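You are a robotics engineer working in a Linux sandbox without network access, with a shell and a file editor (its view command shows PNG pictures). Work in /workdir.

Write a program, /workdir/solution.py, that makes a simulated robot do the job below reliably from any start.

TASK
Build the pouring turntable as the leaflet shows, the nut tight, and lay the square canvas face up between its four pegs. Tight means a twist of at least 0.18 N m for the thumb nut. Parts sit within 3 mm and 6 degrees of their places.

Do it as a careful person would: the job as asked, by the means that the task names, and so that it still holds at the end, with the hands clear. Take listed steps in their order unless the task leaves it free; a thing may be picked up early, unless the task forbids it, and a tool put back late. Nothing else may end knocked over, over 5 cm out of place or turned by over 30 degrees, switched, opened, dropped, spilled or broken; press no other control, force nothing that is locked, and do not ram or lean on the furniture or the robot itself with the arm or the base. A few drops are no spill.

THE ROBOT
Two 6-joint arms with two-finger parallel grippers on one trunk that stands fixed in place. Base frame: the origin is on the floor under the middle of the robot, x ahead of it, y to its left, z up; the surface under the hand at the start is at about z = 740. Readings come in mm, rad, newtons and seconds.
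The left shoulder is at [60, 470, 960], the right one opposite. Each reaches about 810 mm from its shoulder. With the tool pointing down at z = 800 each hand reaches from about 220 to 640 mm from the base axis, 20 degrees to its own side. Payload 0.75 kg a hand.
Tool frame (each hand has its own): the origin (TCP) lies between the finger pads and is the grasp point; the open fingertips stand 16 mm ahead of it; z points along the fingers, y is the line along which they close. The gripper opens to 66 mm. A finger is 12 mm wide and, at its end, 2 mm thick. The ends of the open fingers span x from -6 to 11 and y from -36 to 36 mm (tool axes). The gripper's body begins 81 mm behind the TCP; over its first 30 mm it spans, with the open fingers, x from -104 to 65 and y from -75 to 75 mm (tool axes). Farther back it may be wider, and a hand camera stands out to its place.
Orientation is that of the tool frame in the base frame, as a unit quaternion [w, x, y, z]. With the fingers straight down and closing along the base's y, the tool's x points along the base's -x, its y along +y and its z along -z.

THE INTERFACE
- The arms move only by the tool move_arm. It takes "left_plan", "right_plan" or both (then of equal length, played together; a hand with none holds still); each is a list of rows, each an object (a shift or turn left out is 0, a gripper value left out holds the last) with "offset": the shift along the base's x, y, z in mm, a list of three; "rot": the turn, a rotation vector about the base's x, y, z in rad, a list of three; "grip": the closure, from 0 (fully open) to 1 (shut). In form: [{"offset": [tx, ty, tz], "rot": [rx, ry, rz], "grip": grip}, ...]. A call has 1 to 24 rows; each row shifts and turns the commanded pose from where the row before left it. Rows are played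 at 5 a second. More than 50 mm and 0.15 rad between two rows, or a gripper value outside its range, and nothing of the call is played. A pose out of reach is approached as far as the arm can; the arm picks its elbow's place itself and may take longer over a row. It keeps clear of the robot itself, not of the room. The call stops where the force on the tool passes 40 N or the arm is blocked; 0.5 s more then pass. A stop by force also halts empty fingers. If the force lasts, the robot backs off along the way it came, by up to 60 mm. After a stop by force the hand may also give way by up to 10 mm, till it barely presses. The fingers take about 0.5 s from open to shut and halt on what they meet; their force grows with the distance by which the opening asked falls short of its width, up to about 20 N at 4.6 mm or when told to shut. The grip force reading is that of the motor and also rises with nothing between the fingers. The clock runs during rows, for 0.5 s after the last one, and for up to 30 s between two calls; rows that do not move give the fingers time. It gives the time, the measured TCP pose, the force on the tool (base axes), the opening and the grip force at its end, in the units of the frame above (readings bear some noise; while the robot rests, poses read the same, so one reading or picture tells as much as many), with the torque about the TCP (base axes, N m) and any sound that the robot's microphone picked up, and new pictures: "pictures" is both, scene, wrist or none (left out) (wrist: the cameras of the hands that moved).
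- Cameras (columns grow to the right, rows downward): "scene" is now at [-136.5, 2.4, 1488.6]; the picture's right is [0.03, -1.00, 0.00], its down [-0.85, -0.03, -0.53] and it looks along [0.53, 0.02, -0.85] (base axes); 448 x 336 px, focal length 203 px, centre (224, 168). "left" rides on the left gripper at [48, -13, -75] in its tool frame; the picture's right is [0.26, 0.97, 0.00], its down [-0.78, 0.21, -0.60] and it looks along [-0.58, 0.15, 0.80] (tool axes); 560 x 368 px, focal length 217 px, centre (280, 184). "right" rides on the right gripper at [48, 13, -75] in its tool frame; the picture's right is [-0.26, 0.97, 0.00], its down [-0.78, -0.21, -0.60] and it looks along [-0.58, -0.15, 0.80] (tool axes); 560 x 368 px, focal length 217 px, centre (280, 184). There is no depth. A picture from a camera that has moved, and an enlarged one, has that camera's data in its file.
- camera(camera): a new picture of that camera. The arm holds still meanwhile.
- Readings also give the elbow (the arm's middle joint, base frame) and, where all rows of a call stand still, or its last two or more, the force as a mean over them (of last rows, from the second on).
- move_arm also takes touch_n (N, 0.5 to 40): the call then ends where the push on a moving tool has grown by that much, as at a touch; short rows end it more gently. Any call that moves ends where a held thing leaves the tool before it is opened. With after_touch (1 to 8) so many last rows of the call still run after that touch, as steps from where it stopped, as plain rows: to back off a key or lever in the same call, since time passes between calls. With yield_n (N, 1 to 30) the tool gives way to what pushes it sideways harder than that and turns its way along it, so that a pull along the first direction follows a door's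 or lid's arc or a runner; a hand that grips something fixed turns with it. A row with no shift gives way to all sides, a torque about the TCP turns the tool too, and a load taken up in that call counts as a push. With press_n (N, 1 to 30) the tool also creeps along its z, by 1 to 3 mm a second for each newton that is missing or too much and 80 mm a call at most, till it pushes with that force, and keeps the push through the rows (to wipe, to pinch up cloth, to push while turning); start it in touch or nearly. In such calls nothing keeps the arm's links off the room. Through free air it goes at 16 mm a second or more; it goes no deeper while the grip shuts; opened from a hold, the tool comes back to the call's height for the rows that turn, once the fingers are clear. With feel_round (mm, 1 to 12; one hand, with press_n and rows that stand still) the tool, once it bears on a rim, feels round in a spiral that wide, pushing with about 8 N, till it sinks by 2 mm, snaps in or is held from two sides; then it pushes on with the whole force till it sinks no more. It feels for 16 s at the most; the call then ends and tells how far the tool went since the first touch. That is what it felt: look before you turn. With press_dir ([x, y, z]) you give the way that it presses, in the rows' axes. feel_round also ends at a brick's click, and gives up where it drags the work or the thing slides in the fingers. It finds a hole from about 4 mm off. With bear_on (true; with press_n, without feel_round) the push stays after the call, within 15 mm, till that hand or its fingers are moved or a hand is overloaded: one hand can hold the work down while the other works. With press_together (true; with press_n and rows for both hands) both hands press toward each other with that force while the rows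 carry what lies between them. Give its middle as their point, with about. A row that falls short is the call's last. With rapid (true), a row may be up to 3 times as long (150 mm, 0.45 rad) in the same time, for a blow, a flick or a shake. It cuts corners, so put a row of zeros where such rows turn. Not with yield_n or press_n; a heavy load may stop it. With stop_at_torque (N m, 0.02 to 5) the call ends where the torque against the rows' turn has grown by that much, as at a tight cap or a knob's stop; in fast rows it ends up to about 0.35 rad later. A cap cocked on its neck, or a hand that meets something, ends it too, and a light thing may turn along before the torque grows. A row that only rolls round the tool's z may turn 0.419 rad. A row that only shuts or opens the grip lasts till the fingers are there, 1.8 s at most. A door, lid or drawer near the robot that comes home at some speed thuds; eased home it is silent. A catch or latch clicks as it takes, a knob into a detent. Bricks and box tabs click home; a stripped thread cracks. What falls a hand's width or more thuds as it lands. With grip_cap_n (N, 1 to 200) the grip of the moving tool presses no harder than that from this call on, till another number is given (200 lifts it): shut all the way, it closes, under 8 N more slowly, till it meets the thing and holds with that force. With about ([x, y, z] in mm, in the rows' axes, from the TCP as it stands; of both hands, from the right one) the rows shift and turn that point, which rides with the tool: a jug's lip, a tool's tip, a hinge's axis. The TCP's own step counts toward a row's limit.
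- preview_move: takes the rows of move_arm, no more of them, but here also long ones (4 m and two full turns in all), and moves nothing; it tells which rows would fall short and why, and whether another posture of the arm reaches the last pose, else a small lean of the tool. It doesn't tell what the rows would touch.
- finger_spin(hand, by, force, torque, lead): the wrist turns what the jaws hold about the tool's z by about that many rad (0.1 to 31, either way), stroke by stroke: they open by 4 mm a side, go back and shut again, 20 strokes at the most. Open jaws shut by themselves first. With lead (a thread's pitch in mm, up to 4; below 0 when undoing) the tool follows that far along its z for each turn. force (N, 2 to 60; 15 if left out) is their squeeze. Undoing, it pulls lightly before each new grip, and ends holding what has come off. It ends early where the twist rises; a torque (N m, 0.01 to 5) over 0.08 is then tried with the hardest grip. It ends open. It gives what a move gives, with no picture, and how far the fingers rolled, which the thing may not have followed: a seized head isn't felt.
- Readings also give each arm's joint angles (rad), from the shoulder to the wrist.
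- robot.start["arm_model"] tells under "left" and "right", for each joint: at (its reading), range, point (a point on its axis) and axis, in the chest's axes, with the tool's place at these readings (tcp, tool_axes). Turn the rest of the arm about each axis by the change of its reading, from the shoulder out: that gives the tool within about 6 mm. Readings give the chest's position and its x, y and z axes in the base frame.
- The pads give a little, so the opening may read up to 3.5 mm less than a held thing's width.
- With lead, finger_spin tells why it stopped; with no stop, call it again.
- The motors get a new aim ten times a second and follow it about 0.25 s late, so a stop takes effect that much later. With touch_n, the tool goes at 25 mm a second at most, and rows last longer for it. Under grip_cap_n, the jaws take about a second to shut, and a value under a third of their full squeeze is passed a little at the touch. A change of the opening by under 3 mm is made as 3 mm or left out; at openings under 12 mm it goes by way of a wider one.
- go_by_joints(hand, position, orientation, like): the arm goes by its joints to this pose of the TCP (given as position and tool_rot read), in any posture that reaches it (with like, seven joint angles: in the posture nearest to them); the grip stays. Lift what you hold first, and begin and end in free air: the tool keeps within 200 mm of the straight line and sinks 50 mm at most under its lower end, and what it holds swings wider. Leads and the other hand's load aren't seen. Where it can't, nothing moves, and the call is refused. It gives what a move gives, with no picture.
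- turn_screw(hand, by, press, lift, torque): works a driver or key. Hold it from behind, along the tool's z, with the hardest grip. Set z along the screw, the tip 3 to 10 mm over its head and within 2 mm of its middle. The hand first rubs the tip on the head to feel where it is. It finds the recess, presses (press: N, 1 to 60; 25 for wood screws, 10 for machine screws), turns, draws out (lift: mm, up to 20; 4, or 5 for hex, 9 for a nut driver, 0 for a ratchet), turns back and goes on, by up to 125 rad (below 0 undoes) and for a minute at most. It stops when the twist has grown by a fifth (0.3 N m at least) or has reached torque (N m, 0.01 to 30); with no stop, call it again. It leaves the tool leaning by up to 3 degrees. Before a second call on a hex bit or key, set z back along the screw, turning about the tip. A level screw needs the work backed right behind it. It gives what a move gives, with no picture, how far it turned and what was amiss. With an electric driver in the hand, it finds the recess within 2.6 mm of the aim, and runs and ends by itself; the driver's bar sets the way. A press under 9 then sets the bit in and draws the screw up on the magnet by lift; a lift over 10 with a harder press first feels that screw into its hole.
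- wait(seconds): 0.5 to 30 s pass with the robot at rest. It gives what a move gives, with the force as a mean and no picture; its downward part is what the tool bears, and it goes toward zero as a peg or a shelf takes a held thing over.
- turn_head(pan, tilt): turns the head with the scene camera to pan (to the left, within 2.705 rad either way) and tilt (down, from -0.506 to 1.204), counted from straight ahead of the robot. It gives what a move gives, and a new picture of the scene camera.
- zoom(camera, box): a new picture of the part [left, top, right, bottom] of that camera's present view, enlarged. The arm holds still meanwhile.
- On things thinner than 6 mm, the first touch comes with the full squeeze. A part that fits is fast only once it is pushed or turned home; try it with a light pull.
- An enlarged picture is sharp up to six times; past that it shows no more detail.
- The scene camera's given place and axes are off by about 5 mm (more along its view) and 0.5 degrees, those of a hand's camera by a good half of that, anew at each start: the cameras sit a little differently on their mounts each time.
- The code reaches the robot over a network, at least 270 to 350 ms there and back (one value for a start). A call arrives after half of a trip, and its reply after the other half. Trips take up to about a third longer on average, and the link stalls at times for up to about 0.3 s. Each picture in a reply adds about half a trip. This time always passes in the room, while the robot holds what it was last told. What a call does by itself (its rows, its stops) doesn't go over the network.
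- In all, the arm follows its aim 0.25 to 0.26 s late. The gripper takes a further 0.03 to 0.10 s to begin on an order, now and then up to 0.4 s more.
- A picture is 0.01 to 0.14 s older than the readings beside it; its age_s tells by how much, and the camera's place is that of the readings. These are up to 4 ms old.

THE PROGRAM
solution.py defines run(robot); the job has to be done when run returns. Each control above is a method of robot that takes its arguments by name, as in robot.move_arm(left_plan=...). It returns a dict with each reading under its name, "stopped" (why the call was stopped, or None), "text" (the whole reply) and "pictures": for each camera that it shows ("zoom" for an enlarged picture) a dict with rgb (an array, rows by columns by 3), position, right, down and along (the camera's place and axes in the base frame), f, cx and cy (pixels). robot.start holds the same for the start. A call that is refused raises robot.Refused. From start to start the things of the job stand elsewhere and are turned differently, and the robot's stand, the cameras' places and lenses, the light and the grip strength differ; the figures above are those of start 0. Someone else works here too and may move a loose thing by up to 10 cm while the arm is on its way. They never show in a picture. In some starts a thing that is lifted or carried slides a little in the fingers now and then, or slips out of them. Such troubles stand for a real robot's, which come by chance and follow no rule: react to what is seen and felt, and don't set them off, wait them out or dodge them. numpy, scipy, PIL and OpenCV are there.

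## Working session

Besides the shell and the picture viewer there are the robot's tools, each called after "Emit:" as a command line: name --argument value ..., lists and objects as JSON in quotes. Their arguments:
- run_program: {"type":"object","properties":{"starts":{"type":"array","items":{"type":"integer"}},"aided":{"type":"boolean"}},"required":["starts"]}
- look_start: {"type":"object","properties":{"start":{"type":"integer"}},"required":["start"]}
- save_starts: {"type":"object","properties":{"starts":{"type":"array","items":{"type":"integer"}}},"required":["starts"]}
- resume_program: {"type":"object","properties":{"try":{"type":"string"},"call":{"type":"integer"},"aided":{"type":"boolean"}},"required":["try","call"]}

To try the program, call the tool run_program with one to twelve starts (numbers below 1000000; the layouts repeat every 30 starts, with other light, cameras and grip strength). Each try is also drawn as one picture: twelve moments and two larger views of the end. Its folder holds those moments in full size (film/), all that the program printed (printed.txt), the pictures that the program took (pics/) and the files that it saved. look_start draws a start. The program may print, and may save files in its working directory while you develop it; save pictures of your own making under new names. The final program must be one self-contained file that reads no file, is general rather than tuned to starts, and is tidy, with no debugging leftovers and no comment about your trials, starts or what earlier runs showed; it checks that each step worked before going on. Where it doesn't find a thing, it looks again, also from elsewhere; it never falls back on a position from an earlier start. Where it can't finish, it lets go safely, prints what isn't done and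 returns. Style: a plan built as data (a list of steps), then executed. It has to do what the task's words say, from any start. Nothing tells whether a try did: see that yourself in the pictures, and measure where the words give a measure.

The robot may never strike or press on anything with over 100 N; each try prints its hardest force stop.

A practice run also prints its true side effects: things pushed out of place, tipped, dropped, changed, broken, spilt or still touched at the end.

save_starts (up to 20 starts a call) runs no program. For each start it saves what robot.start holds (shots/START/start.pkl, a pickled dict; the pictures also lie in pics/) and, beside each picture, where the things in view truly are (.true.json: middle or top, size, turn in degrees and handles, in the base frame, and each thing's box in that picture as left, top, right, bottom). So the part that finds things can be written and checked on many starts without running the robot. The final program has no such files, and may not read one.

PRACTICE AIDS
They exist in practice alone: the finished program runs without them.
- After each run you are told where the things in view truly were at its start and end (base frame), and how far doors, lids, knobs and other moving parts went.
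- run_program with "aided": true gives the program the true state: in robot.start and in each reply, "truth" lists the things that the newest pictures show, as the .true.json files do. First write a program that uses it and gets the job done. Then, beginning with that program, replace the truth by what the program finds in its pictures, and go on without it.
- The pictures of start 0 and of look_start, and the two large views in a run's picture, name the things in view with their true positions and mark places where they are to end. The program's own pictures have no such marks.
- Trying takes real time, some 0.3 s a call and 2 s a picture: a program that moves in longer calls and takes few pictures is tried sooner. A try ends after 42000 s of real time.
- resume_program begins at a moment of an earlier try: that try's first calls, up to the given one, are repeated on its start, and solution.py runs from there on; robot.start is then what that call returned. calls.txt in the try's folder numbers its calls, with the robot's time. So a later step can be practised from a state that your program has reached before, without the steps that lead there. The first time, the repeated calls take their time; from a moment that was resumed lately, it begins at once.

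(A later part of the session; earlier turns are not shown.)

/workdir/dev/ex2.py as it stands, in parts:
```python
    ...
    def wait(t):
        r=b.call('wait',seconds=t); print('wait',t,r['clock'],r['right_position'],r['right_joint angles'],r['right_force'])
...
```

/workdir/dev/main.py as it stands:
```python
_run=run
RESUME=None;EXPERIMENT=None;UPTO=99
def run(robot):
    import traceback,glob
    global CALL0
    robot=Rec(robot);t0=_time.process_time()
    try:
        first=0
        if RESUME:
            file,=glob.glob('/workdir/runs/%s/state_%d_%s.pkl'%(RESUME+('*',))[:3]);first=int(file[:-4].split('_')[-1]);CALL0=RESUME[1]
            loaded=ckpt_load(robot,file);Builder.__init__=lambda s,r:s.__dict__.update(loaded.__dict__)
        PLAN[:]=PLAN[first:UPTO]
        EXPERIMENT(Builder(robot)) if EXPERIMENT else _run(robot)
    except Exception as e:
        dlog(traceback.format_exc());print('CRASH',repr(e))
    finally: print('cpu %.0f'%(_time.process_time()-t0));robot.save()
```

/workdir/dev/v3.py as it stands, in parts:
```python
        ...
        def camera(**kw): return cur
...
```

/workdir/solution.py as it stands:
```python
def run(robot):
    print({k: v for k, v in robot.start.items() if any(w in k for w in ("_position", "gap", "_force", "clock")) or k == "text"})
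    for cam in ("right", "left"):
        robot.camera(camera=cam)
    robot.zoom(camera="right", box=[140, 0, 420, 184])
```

```bash
cd /workdir; ls runs | wc -l; ls runs/*/log.pkl | wc -l; cat dev/lg.sh; ls runs/070_start111 | head -20; grep -l "shove" runs/*/printed.txt runs/*/*.txt 2>/dev/null | sort -u | wc -l
```

```text
198
153
#!/bin/bash
# lg.sh run [from-pattern] [width]
sed -n "/${2:-== put the thrust}/,\$p" /workdir/runs/$1/log.txt | grep -v "^  File\|^     *[~^]\|^    [a-zA-Z]\|Traceback" | sed 's/stopped in row //; s/; the commanded pose is now the measured one//; s/, or is held from two sides//' | cut -c1-${3:-230}
calls.txt
film
film.png
log.pkl
log.txt
ov004.jpg
ov005.jpg
ov006.jpg
ov007.jpg
ov008.jpg
ov009.jpg
ov010.jpg
ov011.jpg
ov012.jpg
ov013.jpg
ov014.jpg
ov015.jpg
ov016.jpg
ov017.jpg
ov018.jpg
70
```

```bash
cd /workdir && cat dev/build.sh; ls dev; cat dev/devhead.py 2>/dev/null | head -120
```

```text
#!/bin/bash
# build.sh "extra python" [experiment file]
cd /workdir; cat src/*.py dev/rec.py dev/ckpt.py dev/main.py $2 > solution.py; echo "$1" >> solution.py; python3 -c "import solution" && python3 -m pyflakes solution.py 2>/dev/null | head
base.py
build.sh
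calls.py
ckpt.py
cmdint.py
colours.pkl
cone.py
cone2.py
ds_005_start0.pkl
e1.py
e2.py
e3.py
e4.py
e5.py
e6.py
ex1.py
ex10.py
ex11.py
ex12.py
ex13.py
ex14.py
ex2.py
ex3.py
ex4.py
ex5.py
ex6.py
ex7.py
ex8.py
ex9.py
fake.py
final.py
fit0.py
inhand.py
lg.sh
lint.py
main.py
mc.py
mkckpt.py
mont.py
n1.py
n2.py
n3.py
off.py
pegs.py
probe.py
rec.py
replay.py
roll.py
rows.pkl
show7.py
show7b.py
show7c.py
show7d.py
sub.py
sum.sh
t1.pkl
t1.py
t10.py
t11.py
t12.py
t13.py
t14.py
t15.py
t16.py
t17.py
t18.py
t19.py
t2.py
t20.py
t21.py
t22.py
t23.py
t24.py
t25.py
t26.py
t27.py
t3.py
t4.py
t5.py
t6.py
t7.py
t8.py
t9.py
truth.py
v1.py
v2.py
v3.py
```

```bash
cd /workdir; cat dev/rec.py dev/ckpt.py dev/main.py; cat dev/calls.py dev/truth.py
```

```text
## run 069 (same file): starts 110-119 unaided 8/10 (110 washer gave up; 111 hub on the floor at blue arm step)

# ---- development recorder
import pickle as _pickle, time as _time
np.set_printoptions(linewidth=200,suppress=True,precision=2)
LOG=[]
def dlog(*a): LOG.append(' '.join(str(x) for x in a))
NAMES={'spindle foot':'foot','square blank canvas':'canvas','blue cross arm':'blue arm','pink cross arm':'pink arm','peg block':'peg block','washer board':'washer board','turntable hub':'hub','thrust bearing':'bearing','canvas peg':'peg','steel washer':'washer','thumb nut':'nut','canvas stand block':'stand'}
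class Rec:
    def __init__(s,robot):
        s._r=robot; s.start=robot.start; s.Refused=robot.Refused; s.log=[('start',{},robot.start)]; s.truth=[]; s.pics=0
        global REC; REC=s
    def __getattr__(s,name):
        def f(**kw):
            r=getattr(s._r,name)(**kw)
            if r.get('pictures'): s.truth=r.get('truth') or []; s.pics+=1
            s.log.append((name,kw,{k:(v if k!='pictures' else {c:{a:b for a,b in p.items() if a!='rgb'} for c,p in v.items()}) for k,v in r.items()}))
            if r.get('stopped'): dlog(f'#{len(s.log)-1} STOPPED',r['stopped'])
            return r
        return f
    def save(s):
        _pickle.dump(s.log,open('log.pkl','wb'));open('log.txt','w').write('\n'.join(LOG)+'\n')
def _err(th):
    tr=REC.truth
    if isinstance(tr,dict): tr=tr.get('things',[])
    c=apply(th.pose,[0,0,th.shape.height/2])
    d=[c-np.array(t['centre']) for t in tr if NAMES.get(t['name'])==th.name]
    if not d: return ''
    return '(%.1f,%.1f,%.1f)'%tuple(min(d,key=np.linalg.norm))
_study=Bench.study
def study(self,view,wanted=()):
    m=_study(self,view,wanted)
    dlog(f'#{len(REC.log)-1} pic{REC.pics} {view.camera.name}:',', '.join(f"{'*' if t in wanted else ''}{t.name}{'' if x else '!'} {x.score:.2f}/{x.surprise:.1f}{_err(t) if t in wanted or t.name=='foot' else ''}" for t,x in m.items() if t in wanted or (x.seen and (not x or x.surprise>3 or t.name=='foot'))))
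    if OVERLAY: overlay(self.world,view,f'ov{REC.pics:03d}.jpg')
    return m
Bench.study=study
_discover=Bench.discover
def discover(self,views,thing,*a):
    _discover(self,views,thing,*a)
    dlog('  discover',thing.name,thing.pose[:3,3].round() if thing.known else None,_err(thing) if thing.known else '')
Bench.discover=discover
OVERLAY=True
def overlay(w,view,file):
    im=view.rgb.astype(np.uint8).copy()
    for t in w.things:
        if not t.known or not t.shape.edges: continue
        P,T,seen=w.outline(view,t)
        if len(P)<2: continue
        u,n,_,_=w.linearise(view,inverse(view.camera.pose)@t.pose,P,T);d,ww=view.nearest_edges(u,n,1.2)
        for a,b in zip(u,ww): cv2.circle(im,(int(round(a[0])),int(round(a[1]))),0,(0,255,0) if b>.25 else (255,0,0),-1)
    cv2.imwrite(file,im[...,::-1],[cv2.IMWRITE_JPEG_QUALITY,95,cv2.IMWRITE_JPEG_SAMPLING_FACTOR,cv2.IMWRITE_JPEG_SAMPLING_FACTOR_444])
def tr(*names):
    t=REC.truth
    if isinstance(t,dict): t=t.get('things',[])
    return ' '.join(f"{NAMES.get(x['name'])}:{[round(c) for c in x['centre']]} y{x['yaw']:.0f} t{x.get('tilt',0)}" for x in t if NAMES.get(x['name']) in names)
HYPO=[]
_discover2=Bench.discover
def discover2(self,views,thing,*a):
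    HYPO.clear();_discover2(self,views,thing,*a)
    if thing.shape.rests:
        groups={}
        for n,m,g,l,z,T in HYPO:
            if T is not None:
                k=(round(z-TABLE),0 if l else round(tilt(T)/0.75))
                if m>groups.get(k,(0,))[0]: groups[k]=(m,g,T)
        LOG[-1]+=' '+' '.join(f'{k}:{m:.2f}{"" if g else "!"}' for k,(m,g,T) in groups.items())
Bench.discover=discover2

# ---- checkpoints
def _ckpt_classes(): return {v:k for k,v in globals().items() if isinstance(v,type) and v.__module__==Builder.__module__}
def ckpt_save(builder,file):
    classes=_ckpt_classes();shapes={id(v):k for k,v in SHAPES.items()}
    class P(_pickle.Pickler):
        def persistent_id(s,o):
            if o is builder.robot: return ('robot','')
            if isinstance(o,type) and o in classes: return ('cls',classes[o])
            if id(o) in shapes: return ('shape',shapes[id(o)])
            if isinstance(o,np.ndarray) and o.size>300000: return ('none','')
            if isinstance(o,View) and o is getattr(builder.bench,'view',None): return ('none','')
    with open(file,'wb') as f: P(f).dump(builder)
def ckpt_load(robot,file):
    class U(_pickle.Unpickler):
        def persistent_load(s,p): return {'robot':lambda:robot,'cls':lambda:globals()[p[1]],'shape':lambda:SHAPES[p[1]],'none':lambda:None}[p[0]]()
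    with open(file,'rb') as f: return U(f).load()
CKPT_DIR='.';CALL0=0
_carry_out=Step.carry_out
def carry_out(self,builder):
    ckpt_save(builder,f'{CKPT_DIR}/state_{CALL0+len(REC.log)-1}_{PLAN0.index(self)}.pkl');_carry_out(self,builder)
PLAN0=[type('I',(),{'s':s,'__eq__':lambda a,b:a.s is b})() for s in PLAN]
Step.carry_out=carry_out
_ckpt_load=ckpt_load
def ckpt_load(robot,file):
    B=_ckpt_load(robot,file);b=B.bench
    for k,v in dict(front=215,suspects=b.__dict__.get('handled') or set(t for t in b.stock if t.name in DOUBT),canvas_way=None,leads=[],decoys=[],doubted={t:True for t in b.stock if t.name in DOUBT}).items(): b.__dict__.setdefault(k,v)
    for h in b.hands: h.__dict__.setdefault('mishaps',[])
    return B
DOUBT=()
_run=run
RESUME=None;EXPERIMENT=None;UPTO=99
def run(robot):
    import traceback,glob
    global CALL0
    robot=Rec(robot);t0=_time.process_time()
    try:
        first=0
        if RESUME:
            file,=glob.glob('/workdir/runs/%s/state_%d_%s.pkl'%(RESUME+('*',))[:3]);first=int(file[:-4].split('_')[-1]);CALL0=RESUME[1]
            loaded=ckpt_load(robot,file);Builder.__init__=lambda s,r:s.__dict__.update(loaded.__dict__)
        PLAN[:]=PLAN[first:UPTO]
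        EXPERIMENT(Builder(robot)) if EXPERIMENT else _run(robot)
    except Exception as e:
        dlog(traceback.format_exc());print('CRASH',repr(e))
    finally: print('cpu %.0f'%(_time.process_time()-t0));robot.save()
import sys,pickle,numpy as np
exec(open('src/10_geometry.py').read());np.set_printoptions(linewidth=220,suppress=True,precision=1)
log=pickle.load(open(f'runs/{sys.argv[1]}/log.pkl','rb'));a,b=int(sys.argv[2]),int(sys.argv[3]);last={}
for i,(n,kw,r) in enumerate(log[:b+1]):
    for h in SIDES:
        if h+'_position' not in r: continue
        T=pose(from_quaternion(r[h+'_tool_rot']),r[h+'_position']);q=np.array(r[h+'_joint angles'])[[0,1,3,4,5,6]]
        if i>=a and h+'_plan' in kw:
            c=np.sum([np.r_[x.get('offset',[0]*3),x.get('rot',[0]*3)] for x in kw[h+'_plan']],0);s=step_between(last[h][0],T)
            print(i,h[0],len(kw[h+'_plan']),'cmd',c[:3],(c[3:]*1e3).round(),'got',s[:3],(s[3:]*1e3).round(),'dq',((q-last[h][1])*1e3).round(),'F',np.round(r[h+'_force']),'gap',r[h+'_finger_gap'],r['stopped'] or '')
        last[h]=T,q
    if i>=a and n!='move_arm': print(i,n,r.get('text','')[:int(sys.argv[4]) if len(sys.argv)>4 else 0])
print({h:last[h][1].round(2).tolist() for h in last})
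import sys,pickle
log=pickle.load(open(f'runs/{sys.argv[1]}/log.pkl','rb'));last=None
for i,(n,k,r) in enumerate(log):
    t=r.get('truth')
    if t and r.get('pictures') and int(sys.argv[3])<=i<=int(sys.argv[4]):
        t=t.get('things',t) if isinstance(t,dict) else t
        x=[([round(c) for c in a['centre']],a['yaw'],a.get('tilt')) for a in t if sys.argv[2] in a['name']]
        if x and x!=last: print(i,x);last=x
```

```bash
cd /workdir && for f in runs/06[5-7]*/log.txt runs/070*/log.txt; do n=$(grep -c "shove" $f); if [ $n -gt 0 ]; then echo "## $f"; grep -E "shove|haul" $f | cut -c1-130; fi; done | head -120
```

```text
## runs/066_start20/log.txt
shove left [-136.9    -1.49    0.  ]
   haul [-34.94 -10.88  -0.  ] [17.  -6.  -3.6]
   haul [-22.01  -7.36  -0.  ] [14.3 -4.8 -2.7]
   haul [-9.82 -3.69 -0.  ] [12.3  0.6  0.2]
   haul [-8.52 -3.37 -0.  ] [15.5 -1.5  0.9]
## runs/066_start23/log.txt
shove left [-162.7   14.     0. ]
   haul [-30.47 -12.03  -0.  ] [16.1 -7.3 -5.8]
   haul [-26.28 -11.52  -0.  ] [15.7 -1.2 -3.2]
## runs/067_start20/log.txt
shove left [-124.87  -11.28    0.  ]
   haul [-35.14 -14.61  -0.  ] [17.2 -7.2 -3.6]
   haul [-25.32 -11.15  -0.  ] [18.  -5.3 -3. ]
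   haul [-13.9   -5.49  -0.  ] [17.  -3.9 -1.4]
   haul [-13.61  -5.49  -0.  ] [15.4  3.3  0.2]
## runs/067_start21/log.txt
shove right [-213.01   59.2     0.  ]
   haul [-54.    20.33  -0.  ] [17.9  6.7 -2.8]
   haul [-36.22  11.57  -0.  ] [14.6  1.6 -1.5]
   haul [-12.6    0.85  -0.  ] [12.2  1.6 -0.7]
   haul [-12.08   0.66  -0.  ] [13.3 -1.1 -0.1]
shove left [-21.16 -41.94   0.  ]
   haul [-20.27 -17.15  -0.  ] [-4.6 18.8 -0.4]
   haul [-15.35  -8.91  -0.  ] [ 1.6 14.7 -0.1]
## runs/067_start23/log.txt
shove left [-158.48   13.87    0.  ]
   haul [-26.7  -11.18  -0.  ] [15.1 -8.1 -7.5]
   haul [-23.98 -10.57  -0.  ] [14.2 -0.6 -5.3]
## runs/067_start24/log.txt
shove left [-98.17 -28.3    0.  ]
   haul [-37.2  -23.33  -0.  ] [18.2 -5.6 -5. ]
   haul [-26.87 -17.67  -0.  ] [12.4  2.6  0.4]
   haul [-25.09 -17.16  -0.  ] [11.9 10.7  1.6]
## runs/070_start110/log.txt
shove left [-106.58  -13.36    0.  ]
   haul [-35.4  -16.81  -0.  ] [17.  -7.  -2.9]
   haul [-27.63 -13.77  -0.  ] [16.2 -1.8 -1.2]
   haul [-11.27  -4.97  -0.  ] [12.1  0.4 -0.4]
   haul [-7.56 -2.68 -0.  ] [14.1  0.4 -0.4]
## runs/070_start111/log.txt
shove right [-199.87   57.28    0.  ]
   haul [-49.25  21.63  -0.  ] [17.6  6.  -2.3]
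   haul [-31.01  11.41  -0.  ] [12.9  0.7 -1.5]
   haul [-29.88  10.99  -0.  ] [15.6 -4.2  0.6]
shove left [  1.7  -44.04   0.  ]
   haul [-10.95 -16.44   0.  ] [-8.8 21.8  6.2]
```

```bash
cd /workdir && cat > solution.py <<'EOF'
def run(robot):
    def show(tag, r):
        t = robot.camera(camera="right").get("truth")
        t = t.get("things", t) if isinstance(t, dict) else t
        print(tag, r.get("right_position"), r.get("right_force"), r.get("right_finger_gap"), r.get("right_grip_force"),
              [(a["centre"], a.get("yaw"), a.get("tilt")) for a in t if "hub" in a["name"] or "foot" in a["name"]])
    show("start", robot.start)
    show("wait", robot.wait(seconds=1))
    for gap in (44, 47, 50, 56, 66):
        show(gap, robot.move_arm(right_plan=[{"grip": 1 - gap / 66}, {}]))
EOF
```

```text
(no output)
```

Emit:
resume_program --try "069_start111" --call 135 --aided true

```text
start 111: the program ran to its end; ended at 264 s after 13 calls; force stops 0; side effects: spin hub is still touched; picture: runs/078_start111/film.png
truly, at the start (base frame, mm): spindle foot middle [524.0, 15.0, 771.0], turned 161.0 degrees; thrust bearing middle [340.0, 268.0, 745.0], turned 180.0 degrees; turntable hub middle [322.0, 142.0, 765.0], turned 73.0 degrees; blue cross arm middle [399.0, -148.0, 747.0], turned 92.0 degrees; pink cross arm middle [332.0, -302.0, 747.0], turned -91.0 degrees; canvas peg middle [459.0, -137.0, 763.0], turned -89.0 degrees; canvas peg middle [461.0, -192.0, 763.0], turned -89.0 degrees; canvas peg middle [462.0, -247.0, 763.0], turned -89.0 degrees; canvas peg middle [390.0, -336.0, 759.0], turned -73.0 degrees; square blank canvas middle [555.0, 255.0, 788.0], turned -101.0 degrees; thumb nut middle [594.0, -214.0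, 753.0], turned -148.0 degrees; peg block middle [461.0, -219.0, 748.0], turned -89.0 degrees; canvas stand block middle [555.0, 255.0, 760.0], turned -101.0 degrees; washer board middle [578.0, -194.0, 748.0], turned -73.0 degrees
truly, at the end (base frame, mm): spindle foot middle [318.0, 81.0, 771.0], turned 161.0 degrees; thrust bearing middle [318.0, 81.0, 775.0], turned -15.0 degrees; turntable hub middle [318.0, 81.0, 806.0], turned 7.0 degrees; blue cross arm middle [399.0, -148.0, 747.0], turned 92.0 degrees; pink cross arm middle [332.0, -302.0, 747.0], turned -91.0 degrees; canvas peg middle [390.0, -336.0, 759.0], turned -73.0 degrees; square blank canvas middle [555.0, 255.0, 788.0], turned -101.0 degrees; canvas stand block middle [555.0, 255.0, 760.0], turned -101.0 degrees; peg block middle [461.0, -219.0, 748.0], turned -89.0 degrees; washer board middle [578.0, -194.0, 748.0], turned -73.0 degrees
start [313.8, 83.0, 805.4] [2.5, -6.4, -1.0] 43.9 20.6 [([320.0, 81.0, 771.0], 161.0, 0), ([320.0, 81.0, 811.0], 7.0, 2)]
wait [313.8, 82.8, 805.4] [1.0, -5.1, -1.3] 43.9 20.1 [([320.0, 81.0, 771.0], 161.0, 0), ([320.0, 81.0, 811.0], 7.0, 2)]
44 [312.1, 83.9, 805.8] [5.5, 1.6, 0.7] 45.0 3.4 [([319.0, 81.0, 771.0], 161.0, 0), ([319.0, 81.0, 807.0], 6.0, 0)]
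47 [310.7, 85.7, 808.1] [5.2, 2.5, 0.2] 47.5 2.4 [([318.0, 81.0, 771.0], 161.0, 0), ([318.0, 82.0, 807.0], 6.0, 2)]
50 [309.2, 86.4, 807.9] [4.0, 0.7, 0.3] 51.5 2.1 [([318.0, 81.0, 771.0], 161.0, 0), ([318.0, 81.0, 806.0], 6.0, 0)]
56 [306.7, 88.0, 808.0] [5.2, 5.3, 0.3] 56.9 0.5 [([318.0, 81.0, 771.0], 161.0, 0), ([318.0, 81.0, 806.0], 7.0, 0)]
66 [302.1, 88.4, 807.2] [0.6, -4.3, 0.5] 65.9 0.2 [([318.0, 81.0, 771.0], 161.0, 0), ([318.0, 81.0, 806.0], 7.0, 0)]
```

```bash
cd /workdir && for r in 070_start111 067_start21 067_start24; do n=$(grep -A3 -m1 "^shove" runs/$r/log.txt | grep -o "^#[0-9]*" | tail -1 | tr -d '#'); echo "## $r $n"; python3 dev/calls.py $r $((n+3)) $((n+21)) | cut -c1-200; done
```

```text
## 070_start111 125
128 r 1 cmd [ 0.7  0.2 -2.4] [ 1. -3. -1.] got [ 0.  -0.2 -2.1] [-3.  0.  1.] dq [ 2.  1.  4. -4. -5.  0.] F [-6. -7.  2.] gap 63.4 
129 r 1 cmd [ 0.7  0.4 -0.6] [ 2. -3. -1.] got [ 0.7  0.6 -4.7] [ 0. -2. -5.] dq [  0.   9.   1.   0. -11.   2.] F [7. 6. 1.] gap 63.4 
130 r 2 cmd [0 0 0] [0. 0. 0.] got [-0.1 -0.5 -0.1] [-3.  0.  1.] dq [ 0.  0. -1. -2.  2.  2.] F [-2. -3.  1.] gap 45.4 
131 r 24 cmd [-147.9   45.5   10.2] [31. -3. 17.] got [-98.2  16.2   7.5] [ 26. -26. -64.] dq [ 160. -300.  579.  -82. -346.  215.] F [18.  6. -3.] gap 44.6 
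132 r 9 cmd [-55.9  16.5  -0.2] [9. 6. 4.] got [-54.9  21.5   0.9] [5. 5. 5.] dq [107. -46.  86. -64. -50. 144.] F [18.  6. -2.] gap 44.6 
133 r 4 cmd [-19.    8.1  -1.7] [-0. 15. 24.] got [-18.3  10.2   0. ] [ 5.  6. 31.] dq [33.  0.  1. 10. -2. -3.] F [13.  1. -2.] gap 44.6 
134 r 4 cmd [-19.3   7.2  -2.1] [-2. 16. 24.] got [-1.1  0.4  0.4] [-2.  4. -5.] dq [ 0.  0. -3.  4.  5.  3.] F [16. -4.  1.] gap 44.6 
135 r 4 cmd [-19.4   6.8  -2.1] [-3. 16. 24.] got [-30.1  13.1  -0.6] [-2. 22. 45.] dq [51.  0. -4. 17. 18.  0.] F [10. -8. -0.] gap 44.6 
136 r 1 cmd [15.8 -6.9  0.2] [  1.  -5. -24.] got [-1.2  0.5 -0.8] [ 5. -2.  6.] dq [  0.   0.   7.   9. -11. -12.] F [12.  4.  0.] gap 44.6 
137 r 1 cmd [11.3 -3.6  1.2] [  2.  -5. -15.] got [-0.1 -0.2 -0.1] [ 0.  3. -2.] dq [0. 0. 0. 0. 0. 2.] F [ 6. -3. -2.] gap 44.6 
138 r 1 cmd [ 7.7 -4.1 -2.4] [ -3.  -1. -12.] got [ 0.2 -0.1 -0.3] [ 3.  3. -2.] dq [-2.  0.  2.  7. -2. -2.] F [7. 5. 0.] gap 44.6 
139 r 2 cmd [0 0 0] [0. 0. 0.] got [-10.5   3.6  -0.8] [-8.  2. 15.] dq [19.  0.  2. -4.  4.  5.] F [ 3.  0. -0.] gap 65.9 
140 r 7 cmd [ 5.4  0.4 57. ] [ 20. -13.  -8.] got [-6.2  1.2 39.3] [-5.  8.  7.] dq [  9. -64. -26.  -7.  99.  16.] F [ 0. -2. -6.] gap 65.9 
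141 camera 
142 r 24 cmd [  31.4 -552.3  110.7] [ -283.   346. -1326.] got [  31.2 -540.4  137.4] [ -296.   341. -1299.] dq [-1056.  -993.   850.  -143.   559.   327.] F [6. 1. 0.] gap 65.9 
143 r 2 cmd [0. 0. 0.] [0. 0. 0.] got [-0.7 -0.1 -0.1] [-2. -0. -2.] dq [ 0. -2.  1.  0.  0.  1.] F [7. 1. 1.] gap 65.9 
144 l 20 cmd [ -18.9 -363.6 -143.3] [ 20. 109.  50.] got [ -16.4 -363.1 -140.6] [23. 95. 50.] dq [ 901.  788. -557.    3. -214.  934.] F [-0. -1.  2.] gap 62.6 
145 camera 
146 l 1 cmd [ 1.1  0.9 -8.4] [ 6. -0.  1.] got [-0.1  1.5 -9.9] [12.  2. -2.] dq [  1.  15.   7.  -5. -14.   0.] F [-1.  2.  3.] gap 62.6 
{'left': [0.95, 0.55, 1.53, 0.1, 1.05, 0.96], 'right': [0.08, -0.28, 2.12, -0.04, 1.27, 0.07]}
## 067_start21 114
117 r 1 cmd [ 0.4  0.  -1.5] [ 0. -2. -1.] got [-1.5 -1.5 -7.3] [-6.  8. -1.] dq [ 0. 10.  0.  0.  2.  0.] F [-15. -14.   2.] gap 63.4 
118 r 1 cmd [1.6 1.3 0.8] [ 7. -8. -3.] got [1.1 1.3 0.9] [ 2. -4.  2.] dq [  0.   5. -11.   0.   0.  -2.] F [-14. -13.   2.] gap 63.4 
119 r 1 cmd [0.7 0.2 0.2] [ 1. -3. -1.] got [ 1.6  1.4 -0.1] [ 7. -8. -1.] dq [ 0.  4. -3.  0. -9.  0.] F [-1. -2.  1.] gap 63.4 
120 r 1 cmd [-0.7 -1.  -0.5] [-6.  3.  1.] got [-1.8 -1.5 -3.6] [-7.  8.  1.] dq [ 0.  0.  8.  0.  0. -1.] F [-4. -3.  0.] gap 63.4 
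121 r 1 cmd [0.9 0.3 0.2] [ 2. -4. -2.] got [0.5 0.2 0. ] [ 4. -5.  1.] dq [ 0.  0.  0.  0. -3.  0.] F [-1. -2.  1.] gap 63.4 
122 r 2 cmd [0 0 0] [0. 0. 0.] got [-0.1  0.   1.6] [-5. -1.  1.] dq [ 2. -2. -1. -4.  5.  0.] F [-14. -13.   1.] gap 45.4 
123 r 24 cmd [-145.8   45.     8.1] [31.  0. 17.] got [-92.6  14.9   5.5] [ 24. -29. -67.] dq [ 152. -297.  581.  -82. -355.  209.] F [20.  6. -3.] gap 43.9 
124 r 12 cmd [-72.8  21.   -0.9] [11.  8.  5.] got [-68.6  26.7   0.7] [11.  3.  0.] dq [134. -56. 113. -82. -73. 185.] F [18.  7. -3.] gap 43.9 
125 r 4 cmd [-19.    7.4  -2.2] [-2. 15. 24.] got [-17.8   8.8  -0.2] [-0. 12. 25.] dq [30. -1.  0. 11.  5.  0.] F [15.  2. -2.] gap 43.9 
126 r 4 cmd [-19.3   6.5  -2.5] [-4. 16. 24.] got [-23.7  10.7  -0.5] [ 6. 14. 36.] dq [38.  0.  2. 21.  2. -7.] F [12.  2. -1.] gap 43.9 
127 r 2 cmd [-9.1  1.7 -2.4] [-6.  9. 11.] got [-0.5  0.2  0.1] [-1.  2. -2.] dq [2. 0. 0. 1. 2. 2.] F [13. -1. -0.] gap 43.9 
128 r 2 cmd [-8.8  1.5 -2.4] [-6.  9. 10.] got [-0.3  0.3  0.1] [-0.  2.  2.] dq [ 0.  0. -2.  2.  0. -2.] F [17.  0.  2.] gap 43.9 
129 r 2 cmd [19.4 -5.8  4.4] [  8.  -8. -29.] got [-1.2 -0.4 -0.3] [-0.  8. -1.] dq [ 0.  0.  2. 11.  3. -3.] F [11. -0. -2.] gap 43.9 
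130 r 1 cmd [12.9 -4.5 -0.1] [  3.  -5. -20.] got [-0.1 -0.2 -0.9] [ 3.  0. -3.] dq [ 0.  0.  5.  1. -5.  0.] F [12.  6.  0.] gap 43.9 
131 r 1 cmd [10.6 -2.6  2. ] [  5.  -5. -16.] got [ 0.1 -0.2  0. ] [ 2.  2. -2.] dq [-2. -2.  0.  4. -2. -2.] F [10.  7. -2.] gap 43.9 
132 r 2 cmd [0 0 0] [0. 0. 0.] got [-10.9   4.   -0.5] [-3.  5. 17.] dq [19.  0.  2.  5.  2.  0.] F [ 7.  6. -2.] gap 65.9 
133 r 7 cmd [ 7.4  0.4 55.3] [ 20. -13. -12.] got [-7.7  2.4 41.8] [-4.  5. 13.] dq [ 12. -70. -23. -12.  98.  16.] F [ 1. -1. -5.] gap 65.9 
134 camera 
135 r 24 cmd [  42.6 -552.4  115.8] [ -280.   350. -1322.] got [  44.1 -540.5  140.5] [ -291.   342. -1294.] dq [-1066.  -965.   807.  -133.   576.   309.] F [6. 1. 1.] gap 65.9 
{'left': [0.04, -0.23, 2.06, 0.1, 1.28, 0.02], 'right': [0.08, -0.25, 2.09, -0.04, 1.26, 0.06]}
## 067_start24 108
111 l 1 cmd [-0.3  0.2 -1.2] [ 1.  1. -0.] got [ 0.   0.1 -1. ] [-1. -1.  3.] dq [ 0.  0.  2.  2. -4.  0.] F [ 1. -2.  3.] gap 62.8 
112 l 2 cmd [0 0 0] [0. 0. 0.] got [ 0.2  0.3 -1.2] [0. 0. 0.] dq [ 0.  1.  0. -2.  0.  0.] F [-3.  2.  3.] gap 46.0 
113 l 13 cmd [-97.9 -32.1  14.6] [-14. -14.   2.] got [-60.8  -4.1   4.2] [  6. -21.  64.] dq [ 107. -145.  265.  -58. -162.  178.] F [18. -6. -5.] gap 46.0 
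114 l 3 cmd [-15.9  -8.7  -1.4] [ -2.  18. -21.] got [-10.3  -5.7   0.3] [  1.  10. -12.] dq [19. -1.  4.  9.  5.  2.] F [12.  3.  0.] gap 46.0 
115 l 3 cmd [-15.8  -8.5  -0.8] [ -3.  17. -20.] got [-1.8 -0.5  0.4] [-2.  5.  4.] dq [ 2. -2.  0.  2.  2.  5.] F [12. 11.  2.] gap 46.0 
116 l 3 cmd [-15.8  -8.5  -0.6] [ -3.  17. -20.] got [-21.9 -13.    0.4] [ -0.  20. -35.] dq [41.  0. -2. 15. 15.  0.] F [ 8. 12. -1.] gap 46.0 
117 l 1 cmd [11.9  9.  -1.7] [ 5. -0. 24.] got [-0.1 -0.2  0. ] [-0. -0. -3.] dq [-1.  0. -2.  6.  2. -5.] F [11.  4.  0.] gap 46.0 
118 l 1 cmd [11.6  6.9  0.3] [ 1. -4. 20.] got [ 0.5 -0.2 -0.6] [-3.  3.  5.] dq [-2.  2.  4.  5. -7.  0.] F [12. -1. -0.] gap 46.0 
119 l 1 cmd [ 9.2  4.9 -0.2] [ 1. -3. 15.] got [0.1 0.1 0. ] [-5.  4.  4.] dq [0. 0. 0. 5. 0. 0.] F [ 6.  0. -2.] gap 46.0 
120 l 2 cmd [0 0 0] [0. 0. 0.] got [-8.6 -5.1 -0.1] [ -3.   8. -11.] dq [16.  0.  0.  9.  4.  0.] F [ 5. -4. -1.] gap 66.0 
121 l 6 cmd [ 1.9 -1.6 54.3] [-17. -11.  -4.] got [-8.4 -1.9 41.4] [  9.  13. -19.] dq [ 12. -68. -33. -16. 111.  26.] F [ 0.  1. -5.] gap 66.0 
122 camera 
123 l 22 cmd [-18.2 452.4 109.7] [ 223.  259. 1264.] got [-15.  443.2 130.4] [ 222.  234. 1248.] dq [-916. -878.  710. -166.  418.  450.] F [ 7. -1.  3.] gap 66.0 
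124 r 2 cmd [0 0 0] [0. 0. 0.] got [0.2 0.  0. ] [ 0. -2. -0.] dq [ 0.  0.  0.  0. -1.  0.] F [-0.  0.  0.] gap 45.0 
125 r 22 cmd [  61.3  189.9 -189.6] [-176.  124. 1656.] got [  62.7  188.3 -186.8] [-143.  127. 1658.] dq [ 559.  745. -253. -168. -388. -994.] F [1. 1. 3.] gap 45.0 
126 camera 
127 r 1 cmd [ 0.7 -1.8 -6.5] [ 3.  4. -9.] got [-1.  -1.3 -8.8] [-8.  6. -5.] dq [  0.  23.   2.  -3. -14.  10.] F [-3. -2.  3.] gap 45.0 
128 r 2 cmd [  0.5  -0.7 -19.5] [ 9. -3.  0.] got [  1.2   0.9 -18.1] [14. -2. -1.] dq [ -6.  40.   5.   3. -57.   0.] F [1. 3. 4.] gap 45.0 
129 r 1 cmd [ 0.8  0.6 -2.5] [-2. -4.  1.] got [-0.3  0.2 -2.4] [0. 0. 1.] dq [ 0.  5.  2.  0. -7.  0.] F [-0. -0.  3.] gap 45.0 
{'left': [0.05, -0.28, 2.11, 0.05, 1.31, 0.02], 'right': [0.63, 0.53, 1.89, -0.17, 0.81, -0.93]}
```

```bash
cd /workdir && cat runs/069_start110/printed.txt | cut -c1-200; sed -n 205,300p runs/069_start110/calls.txt | tr '\n' ';' | sed 's/move_arm/m/g; s/ s / /g'; ls runs/071_start110/pics
```

```text
Trying to put the washer on the stud: the washer did not stay in its place.
Trying to put the washer on the stud: the washer is not right down.
Trying to put the washer on the stud: the washer is not where it should be.
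Trying to put the washer on the stud: the washer is not where it should be.
Trying to put the washer on the stud: the washer is not where it should be.
Trying to put the washer on the stud: the washer is not where it should be.
Not done: put the washer on the stud; set the thumb nut on the stud; screw the thumb nut tight; put a peg into the first hole of the blue arm; put a peg into the second hole of the blue arm; put a peg
205 319.6 m;206 320.6 m;207 322.0 m;208 323.6 m;209 323.9 camera;210 324.7 zoom;211 327.3 m;212 332.9 m;213 334.1 m;214 334.4 camera;215 335.8 m;216 337.0 m;217 338.0 m;218 338.3 camera;219 339.6 m;220 340.6 m;221 341.7 m;222 342.7 m;223 344.1 m;224 345.9 m;225 349.6 m;226 349.9 zoom;227 351.7 m;228 352.8 m;229 353.1 zoom;230 354.5 m;231 355.5 m;232 356.5 m;233 357.5 m;234 357.8 camera;235 359.2 m;236 361.0 m;237 362.9 m;238 363.2 camera;239 363.8 zoom;240 370.1 m;241 375.2 m;242 375.5 camera;243 376.2 zoom;244 379.1 m;245 381.6 m;246 382.6 m;247 387.4 m;248 388.7 turn_head;249 389.2 zoom;250 389.7 zoom;251 390.1 zoom;252 396.8 m;253 397.1 camera;254 397.8 zoom;255 399.9 m;256 403.9 m;257 404.2 camera;258 406.0 m;259 407.0 m;260 408.2 m;261 409.2 m;262 409.5 camera;263 410.8 m;264 411.9 m;265 412.9 m;266 430.7 m;267 431.7 m;268 432.7 m;269 434.5 m;270 436.0 m;271 436.3 camera;272 437.0 zoom;273 438.4 m;274 440.9 m;275 441.9 m;276 446.5 m;277 447.8 turn_head;278 448.3 zoom;279 448.8 zoom;280 449.3 zoom;281 458.7 m;282 462.6 m;283 462.9 camera;284 463.4 zoom;285 468.6 m;286 472.0 m;287 472.3 camera;288 472.9 zoom;289 478.1 m;290 480.5 m;291 481.5 m;292 486.8 m;293 488.1 turn_head;294 488.6 zoom;295 489.1 zoom;296 489.6 zoom;297 496.3 m;298 497.5 m;299 497.9 camera;300 498.5 zoom;274_right.json
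274_right.png
275_right.json
275_right.png
```

View /workdir/runs/071_start110/pics/275_right.png

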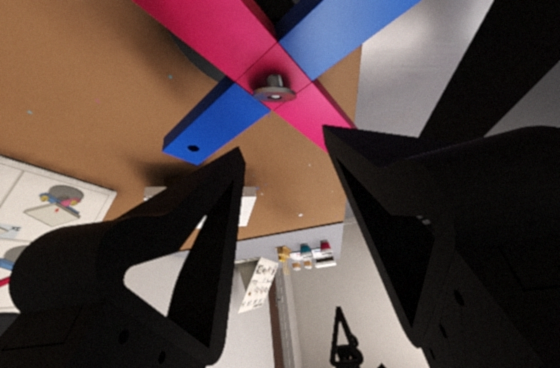

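```bash
cd /workdir && cat > dev/probe.py <<'EOF'
SIDE = "right"
def run(robot):
    r = robot.start
    t = robot.camera(camera=SIDE).get("truth")
    t = t.get("things", t) if isinstance(t, dict) else t
    print(r.get(SIDE + "_position"), r.get(SIDE + "_force"), r.get(SIDE + "_finger_gap"),
          [(a["name"], a["centre"], a.get("tilt")) for a in t if any(w in a["name"] for w in ("hub", "steel washer"))])
    robot.zoom(camera=SIDE, box=[200, 60, 380, 178])
EOF
cp dev/probe.py solution.py
```

```text
(no output)
```

Emit:
resume_program --try "069_start110" --call 234 --aided true

```text
start 110: the program ran to its end; ended at 359 s after 2 calls; force stops 0; side effects: spin washer is still touched; picture: runs/079_start110/film.png
truly, at the start (base frame, mm): spindle foot middle [426.0, 43.0, 771.0], turned 96.0 degrees; thrust bearing middle [316.0, 211.0, 745.0], turned -129.0 degrees; turntable hub middle [577.0, 56.0, 765.0], turned -91.0 degrees; blue cross arm middle [477.0, -347.0, 747.0], turned -175.0 degrees; pink cross arm middle [323.0, -181.0, 747.0], turned -97.0 degrees; steel washer middle [579.0, -129.0, 757.0], turned -76.0 degrees; canvas peg middle [407.0, -80.0, 763.0], turned -87.0 degrees; canvas peg middle [411.0, -135.0, 763.0], turned -87.0 degrees; canvas peg middle [414.0, -190.0, 763.0], turned -87.0 degrees; canvas peg middle [417.0, -245.0, 763.0], turned -87.0 degrees; square blank canvas middle [508.0, 270.0, 788.0], turned -117.0 degrees; thumb nut middle [560.0, -191.0, 751.0], turned 17.0 degrees; peg block middle [412.0, -162.0, 748.0], turned -87.0 degrees; washer board middle [586.0, -158.0, 748.0], turned -76.0 degrees
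truly, at the end (base frame, mm): spindle foot middle [327.0, 33.0, 771.0], turned 95.0 degrees; thrust bearing middle [328.0, 33.0, 776.0], turned 21.0 degrees; turntable hub middle [327.0, 33.0, 807.0], turned -131.0 degrees; blue cross arm middle [327.0, 33.0, 816.0], turned 26.0 degrees; pink cross arm middle [327.0, 33.0, 816.0], turned 116.0 degrees; steel washer middle [328.0, 35.0, 833.0], turned -23.0 degrees; canvas peg middle [407.0, -80.0, 763.0], turned -87.0 degrees; canvas peg middle [411.0, -135.0, 763.0], turned -87.0 degrees; canvas peg middle [414.0, -190.0, 763.0], turned -87.0 degrees; canvas peg middle [417.0, -245.0, 763.0], turned -87.0 degrees; square blank canvas middle [508.0, 270.0, 788.0], turned -117.0 degrees; peg block middle [412.0, -162.0, 748.0], turned -87.0 degrees; canvas stand block middle [508.0, 270.0, 760.0], turned -117.0 degrees; washer board middle [586.0, -158.0, 748.0], turned -76.0 degrees; leaflet middle [780.0, 30.0, 873.0], turned -79.0 degrees
[324.5, 34.4, 849.0] [-1.3, -1.8, 6.8] 21.2 [('turntable hub', [327.0, 33.0, 807.0], 0), ('steel washer', [328.0, 35.0, 833.0], 2)]
```

Emit:
resume_program --try "069_start110" --call 265 --aided true

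```text
start 110: the program ran to its end; ended at 414 s after 2 calls; force stops 0; side effects: none; picture: runs/080_start110/film.png
truly, at the start (base frame, mm): spindle foot middle [426.0, 43.0, 771.0], turned 96.0 degrees; thrust bearing middle [316.0, 211.0, 745.0], turned -129.0 degrees; turntable hub middle [577.0, 56.0, 765.0], turned -91.0 degrees; blue cross arm middle [477.0, -347.0, 747.0], turned -175.0 degrees; pink cross arm middle [323.0, -181.0, 747.0], turned -97.0 degrees; steel washer middle [579.0, -129.0, 757.0], turned -76.0 degrees; canvas peg middle [407.0, -80.0, 763.0], turned -87.0 degrees; canvas peg middle [411.0, -135.0, 763.0], turned -87.0 degrees; canvas peg middle [414.0, -190.0, 763.0], turned -87.0 degrees; canvas peg middle [417.0, -245.0, 763.0], turned -87.0 degrees; square blank canvas middle [508.0, 270.0, 788.0], turned -117.0 degrees; thumb nut middle [560.0, -191.0, 751.0], turned 17.0 degrees; peg block middle [412.0, -162.0, 748.0], turned -87.0 degrees; washer board middle [586.0, -158.0, 748.0], turned -76.0 degrees
truly, at the end (base frame, mm): spindle foot middle [327.0, 33.0, 771.0], turned 95.0 degrees; blue cross arm middle [327.0, 33.0, 816.0], turned 26.0 degrees; pink cross arm middle [327.0, 33.0, 816.0], turned 116.0 degrees; canvas peg middle [407.0, -80.0, 763.0], turned -87.0 degrees; canvas peg middle [411.0, -135.0, 763.0], turned -87.0 degrees; canvas peg middle [414.0, -190.0, 763.0], turned -87.0 degrees; canvas peg middle [417.0, -245.0, 763.0], turned -87.0 degrees; square blank canvas middle [508.0, 270.0, 788.0], turned -117.0 degrees; thumb nut middle [560.0, -191.0, 751.0], turned 17.0 degrees; peg block middle [412.0, -162.0, 748.0], turned -87.0 degrees; canvas stand block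 middle [508.0, 270.0, 760.0], turned -117.0 degrees; washer board middle [586.0, -158.0, 748.0], turned -76.0 degrees; leaflet middle [780.0, 30.0, 873.0], turned -79.0 degrees
[334.3, -451.7, 984.9] [-0.7, 0.2, 0.3] 39.2 []
```

Emit:
resume_program --try "069_start110" --call 270 --aided true

```text
start 110: the program ran to its end; ended at 437 s after 2 calls; force stops 0; side effects: none; picture: runs/081_start110/film.png
truly, at the start (base frame, mm): spindle foot middle [426.0, 43.0, 771.0], turned 96.0 degrees; thrust bearing middle [316.0, 211.0, 745.0], turned -129.0 degrees; turntable hub middle [577.0, 56.0, 765.0], turned -91.0 degrees; blue cross arm middle [477.0, -347.0, 747.0], turned -175.0 degrees; pink cross arm middle [323.0, -181.0, 747.0], turned -97.0 degrees; steel washer middle [579.0, -129.0, 757.0], turned -76.0 degrees; canvas peg middle [407.0, -80.0, 763.0], turned -87.0 degrees; canvas peg middle [411.0, -135.0, 763.0], turned -87.0 degrees; canvas peg middle [414.0, -190.0, 763.0], turned -87.0 degrees; canvas peg middle [417.0, -245.0, 763.0], turned -87.0 degrees; square blank canvas middle [508.0, 270.0, 788.0], turned -117.0 degrees; thumb nut middle [560.0, -191.0, 751.0], turned 17.0 degrees; peg block middle [412.0, -162.0, 748.0], turned -87.0 degrees; washer board middle [586.0, -158.0, 748.0], turned -76.0 degrees
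truly, at the end (base frame, mm): spindle foot middle [327.0, 33.0, 771.0], turned 95.0 degrees; turntable hub middle [327.0, 32.0, 806.0], turned -131.0 degrees; blue cross arm middle [327.0, 33.0, 816.0], turned 26.0 degrees; pink cross arm middle [327.0, 33.0, 816.0], turned 116.0 degrees; steel washer middle [331.0, 36.0, 831.0], turned -22.0 degrees; canvas peg middle [407.0, -80.0, 763.0], turned -87.0 degrees; canvas peg middle [411.0, -135.0, 763.0], turned -87.0 degrees; canvas peg middle [414.0, -190.0, 763.0], turned -87.0 degrees; canvas peg middle [417.0, -245.0, 763.0], turned -87.0 degrees; square blank canvas middle [508.0, 270.0, 788.0], turned -117.0 degrees; thumb nut middle [560.0, -191.0, 751.0], turned 17.0 degrees; peg block middle [412.0, -162.0, 748.0], turned -87.0 degrees; canvas stand block middle [508.0, 270.0, 760.0], turned -117.0 degrees; washer board middle [586.0, -158.0, 748.0], turned -76.0 degrees; leaflet middle [780.0, 30.0, 873.0], turned -79.0 degrees
[334.5, -451.9, 985.3] [-0.1, 0.1, -1.4] 39.2 [('turntable hub', [327.0, 32.0, 806.0], 0), ('steel washer', [331.0, 36.0, 831.0], 37)]
```

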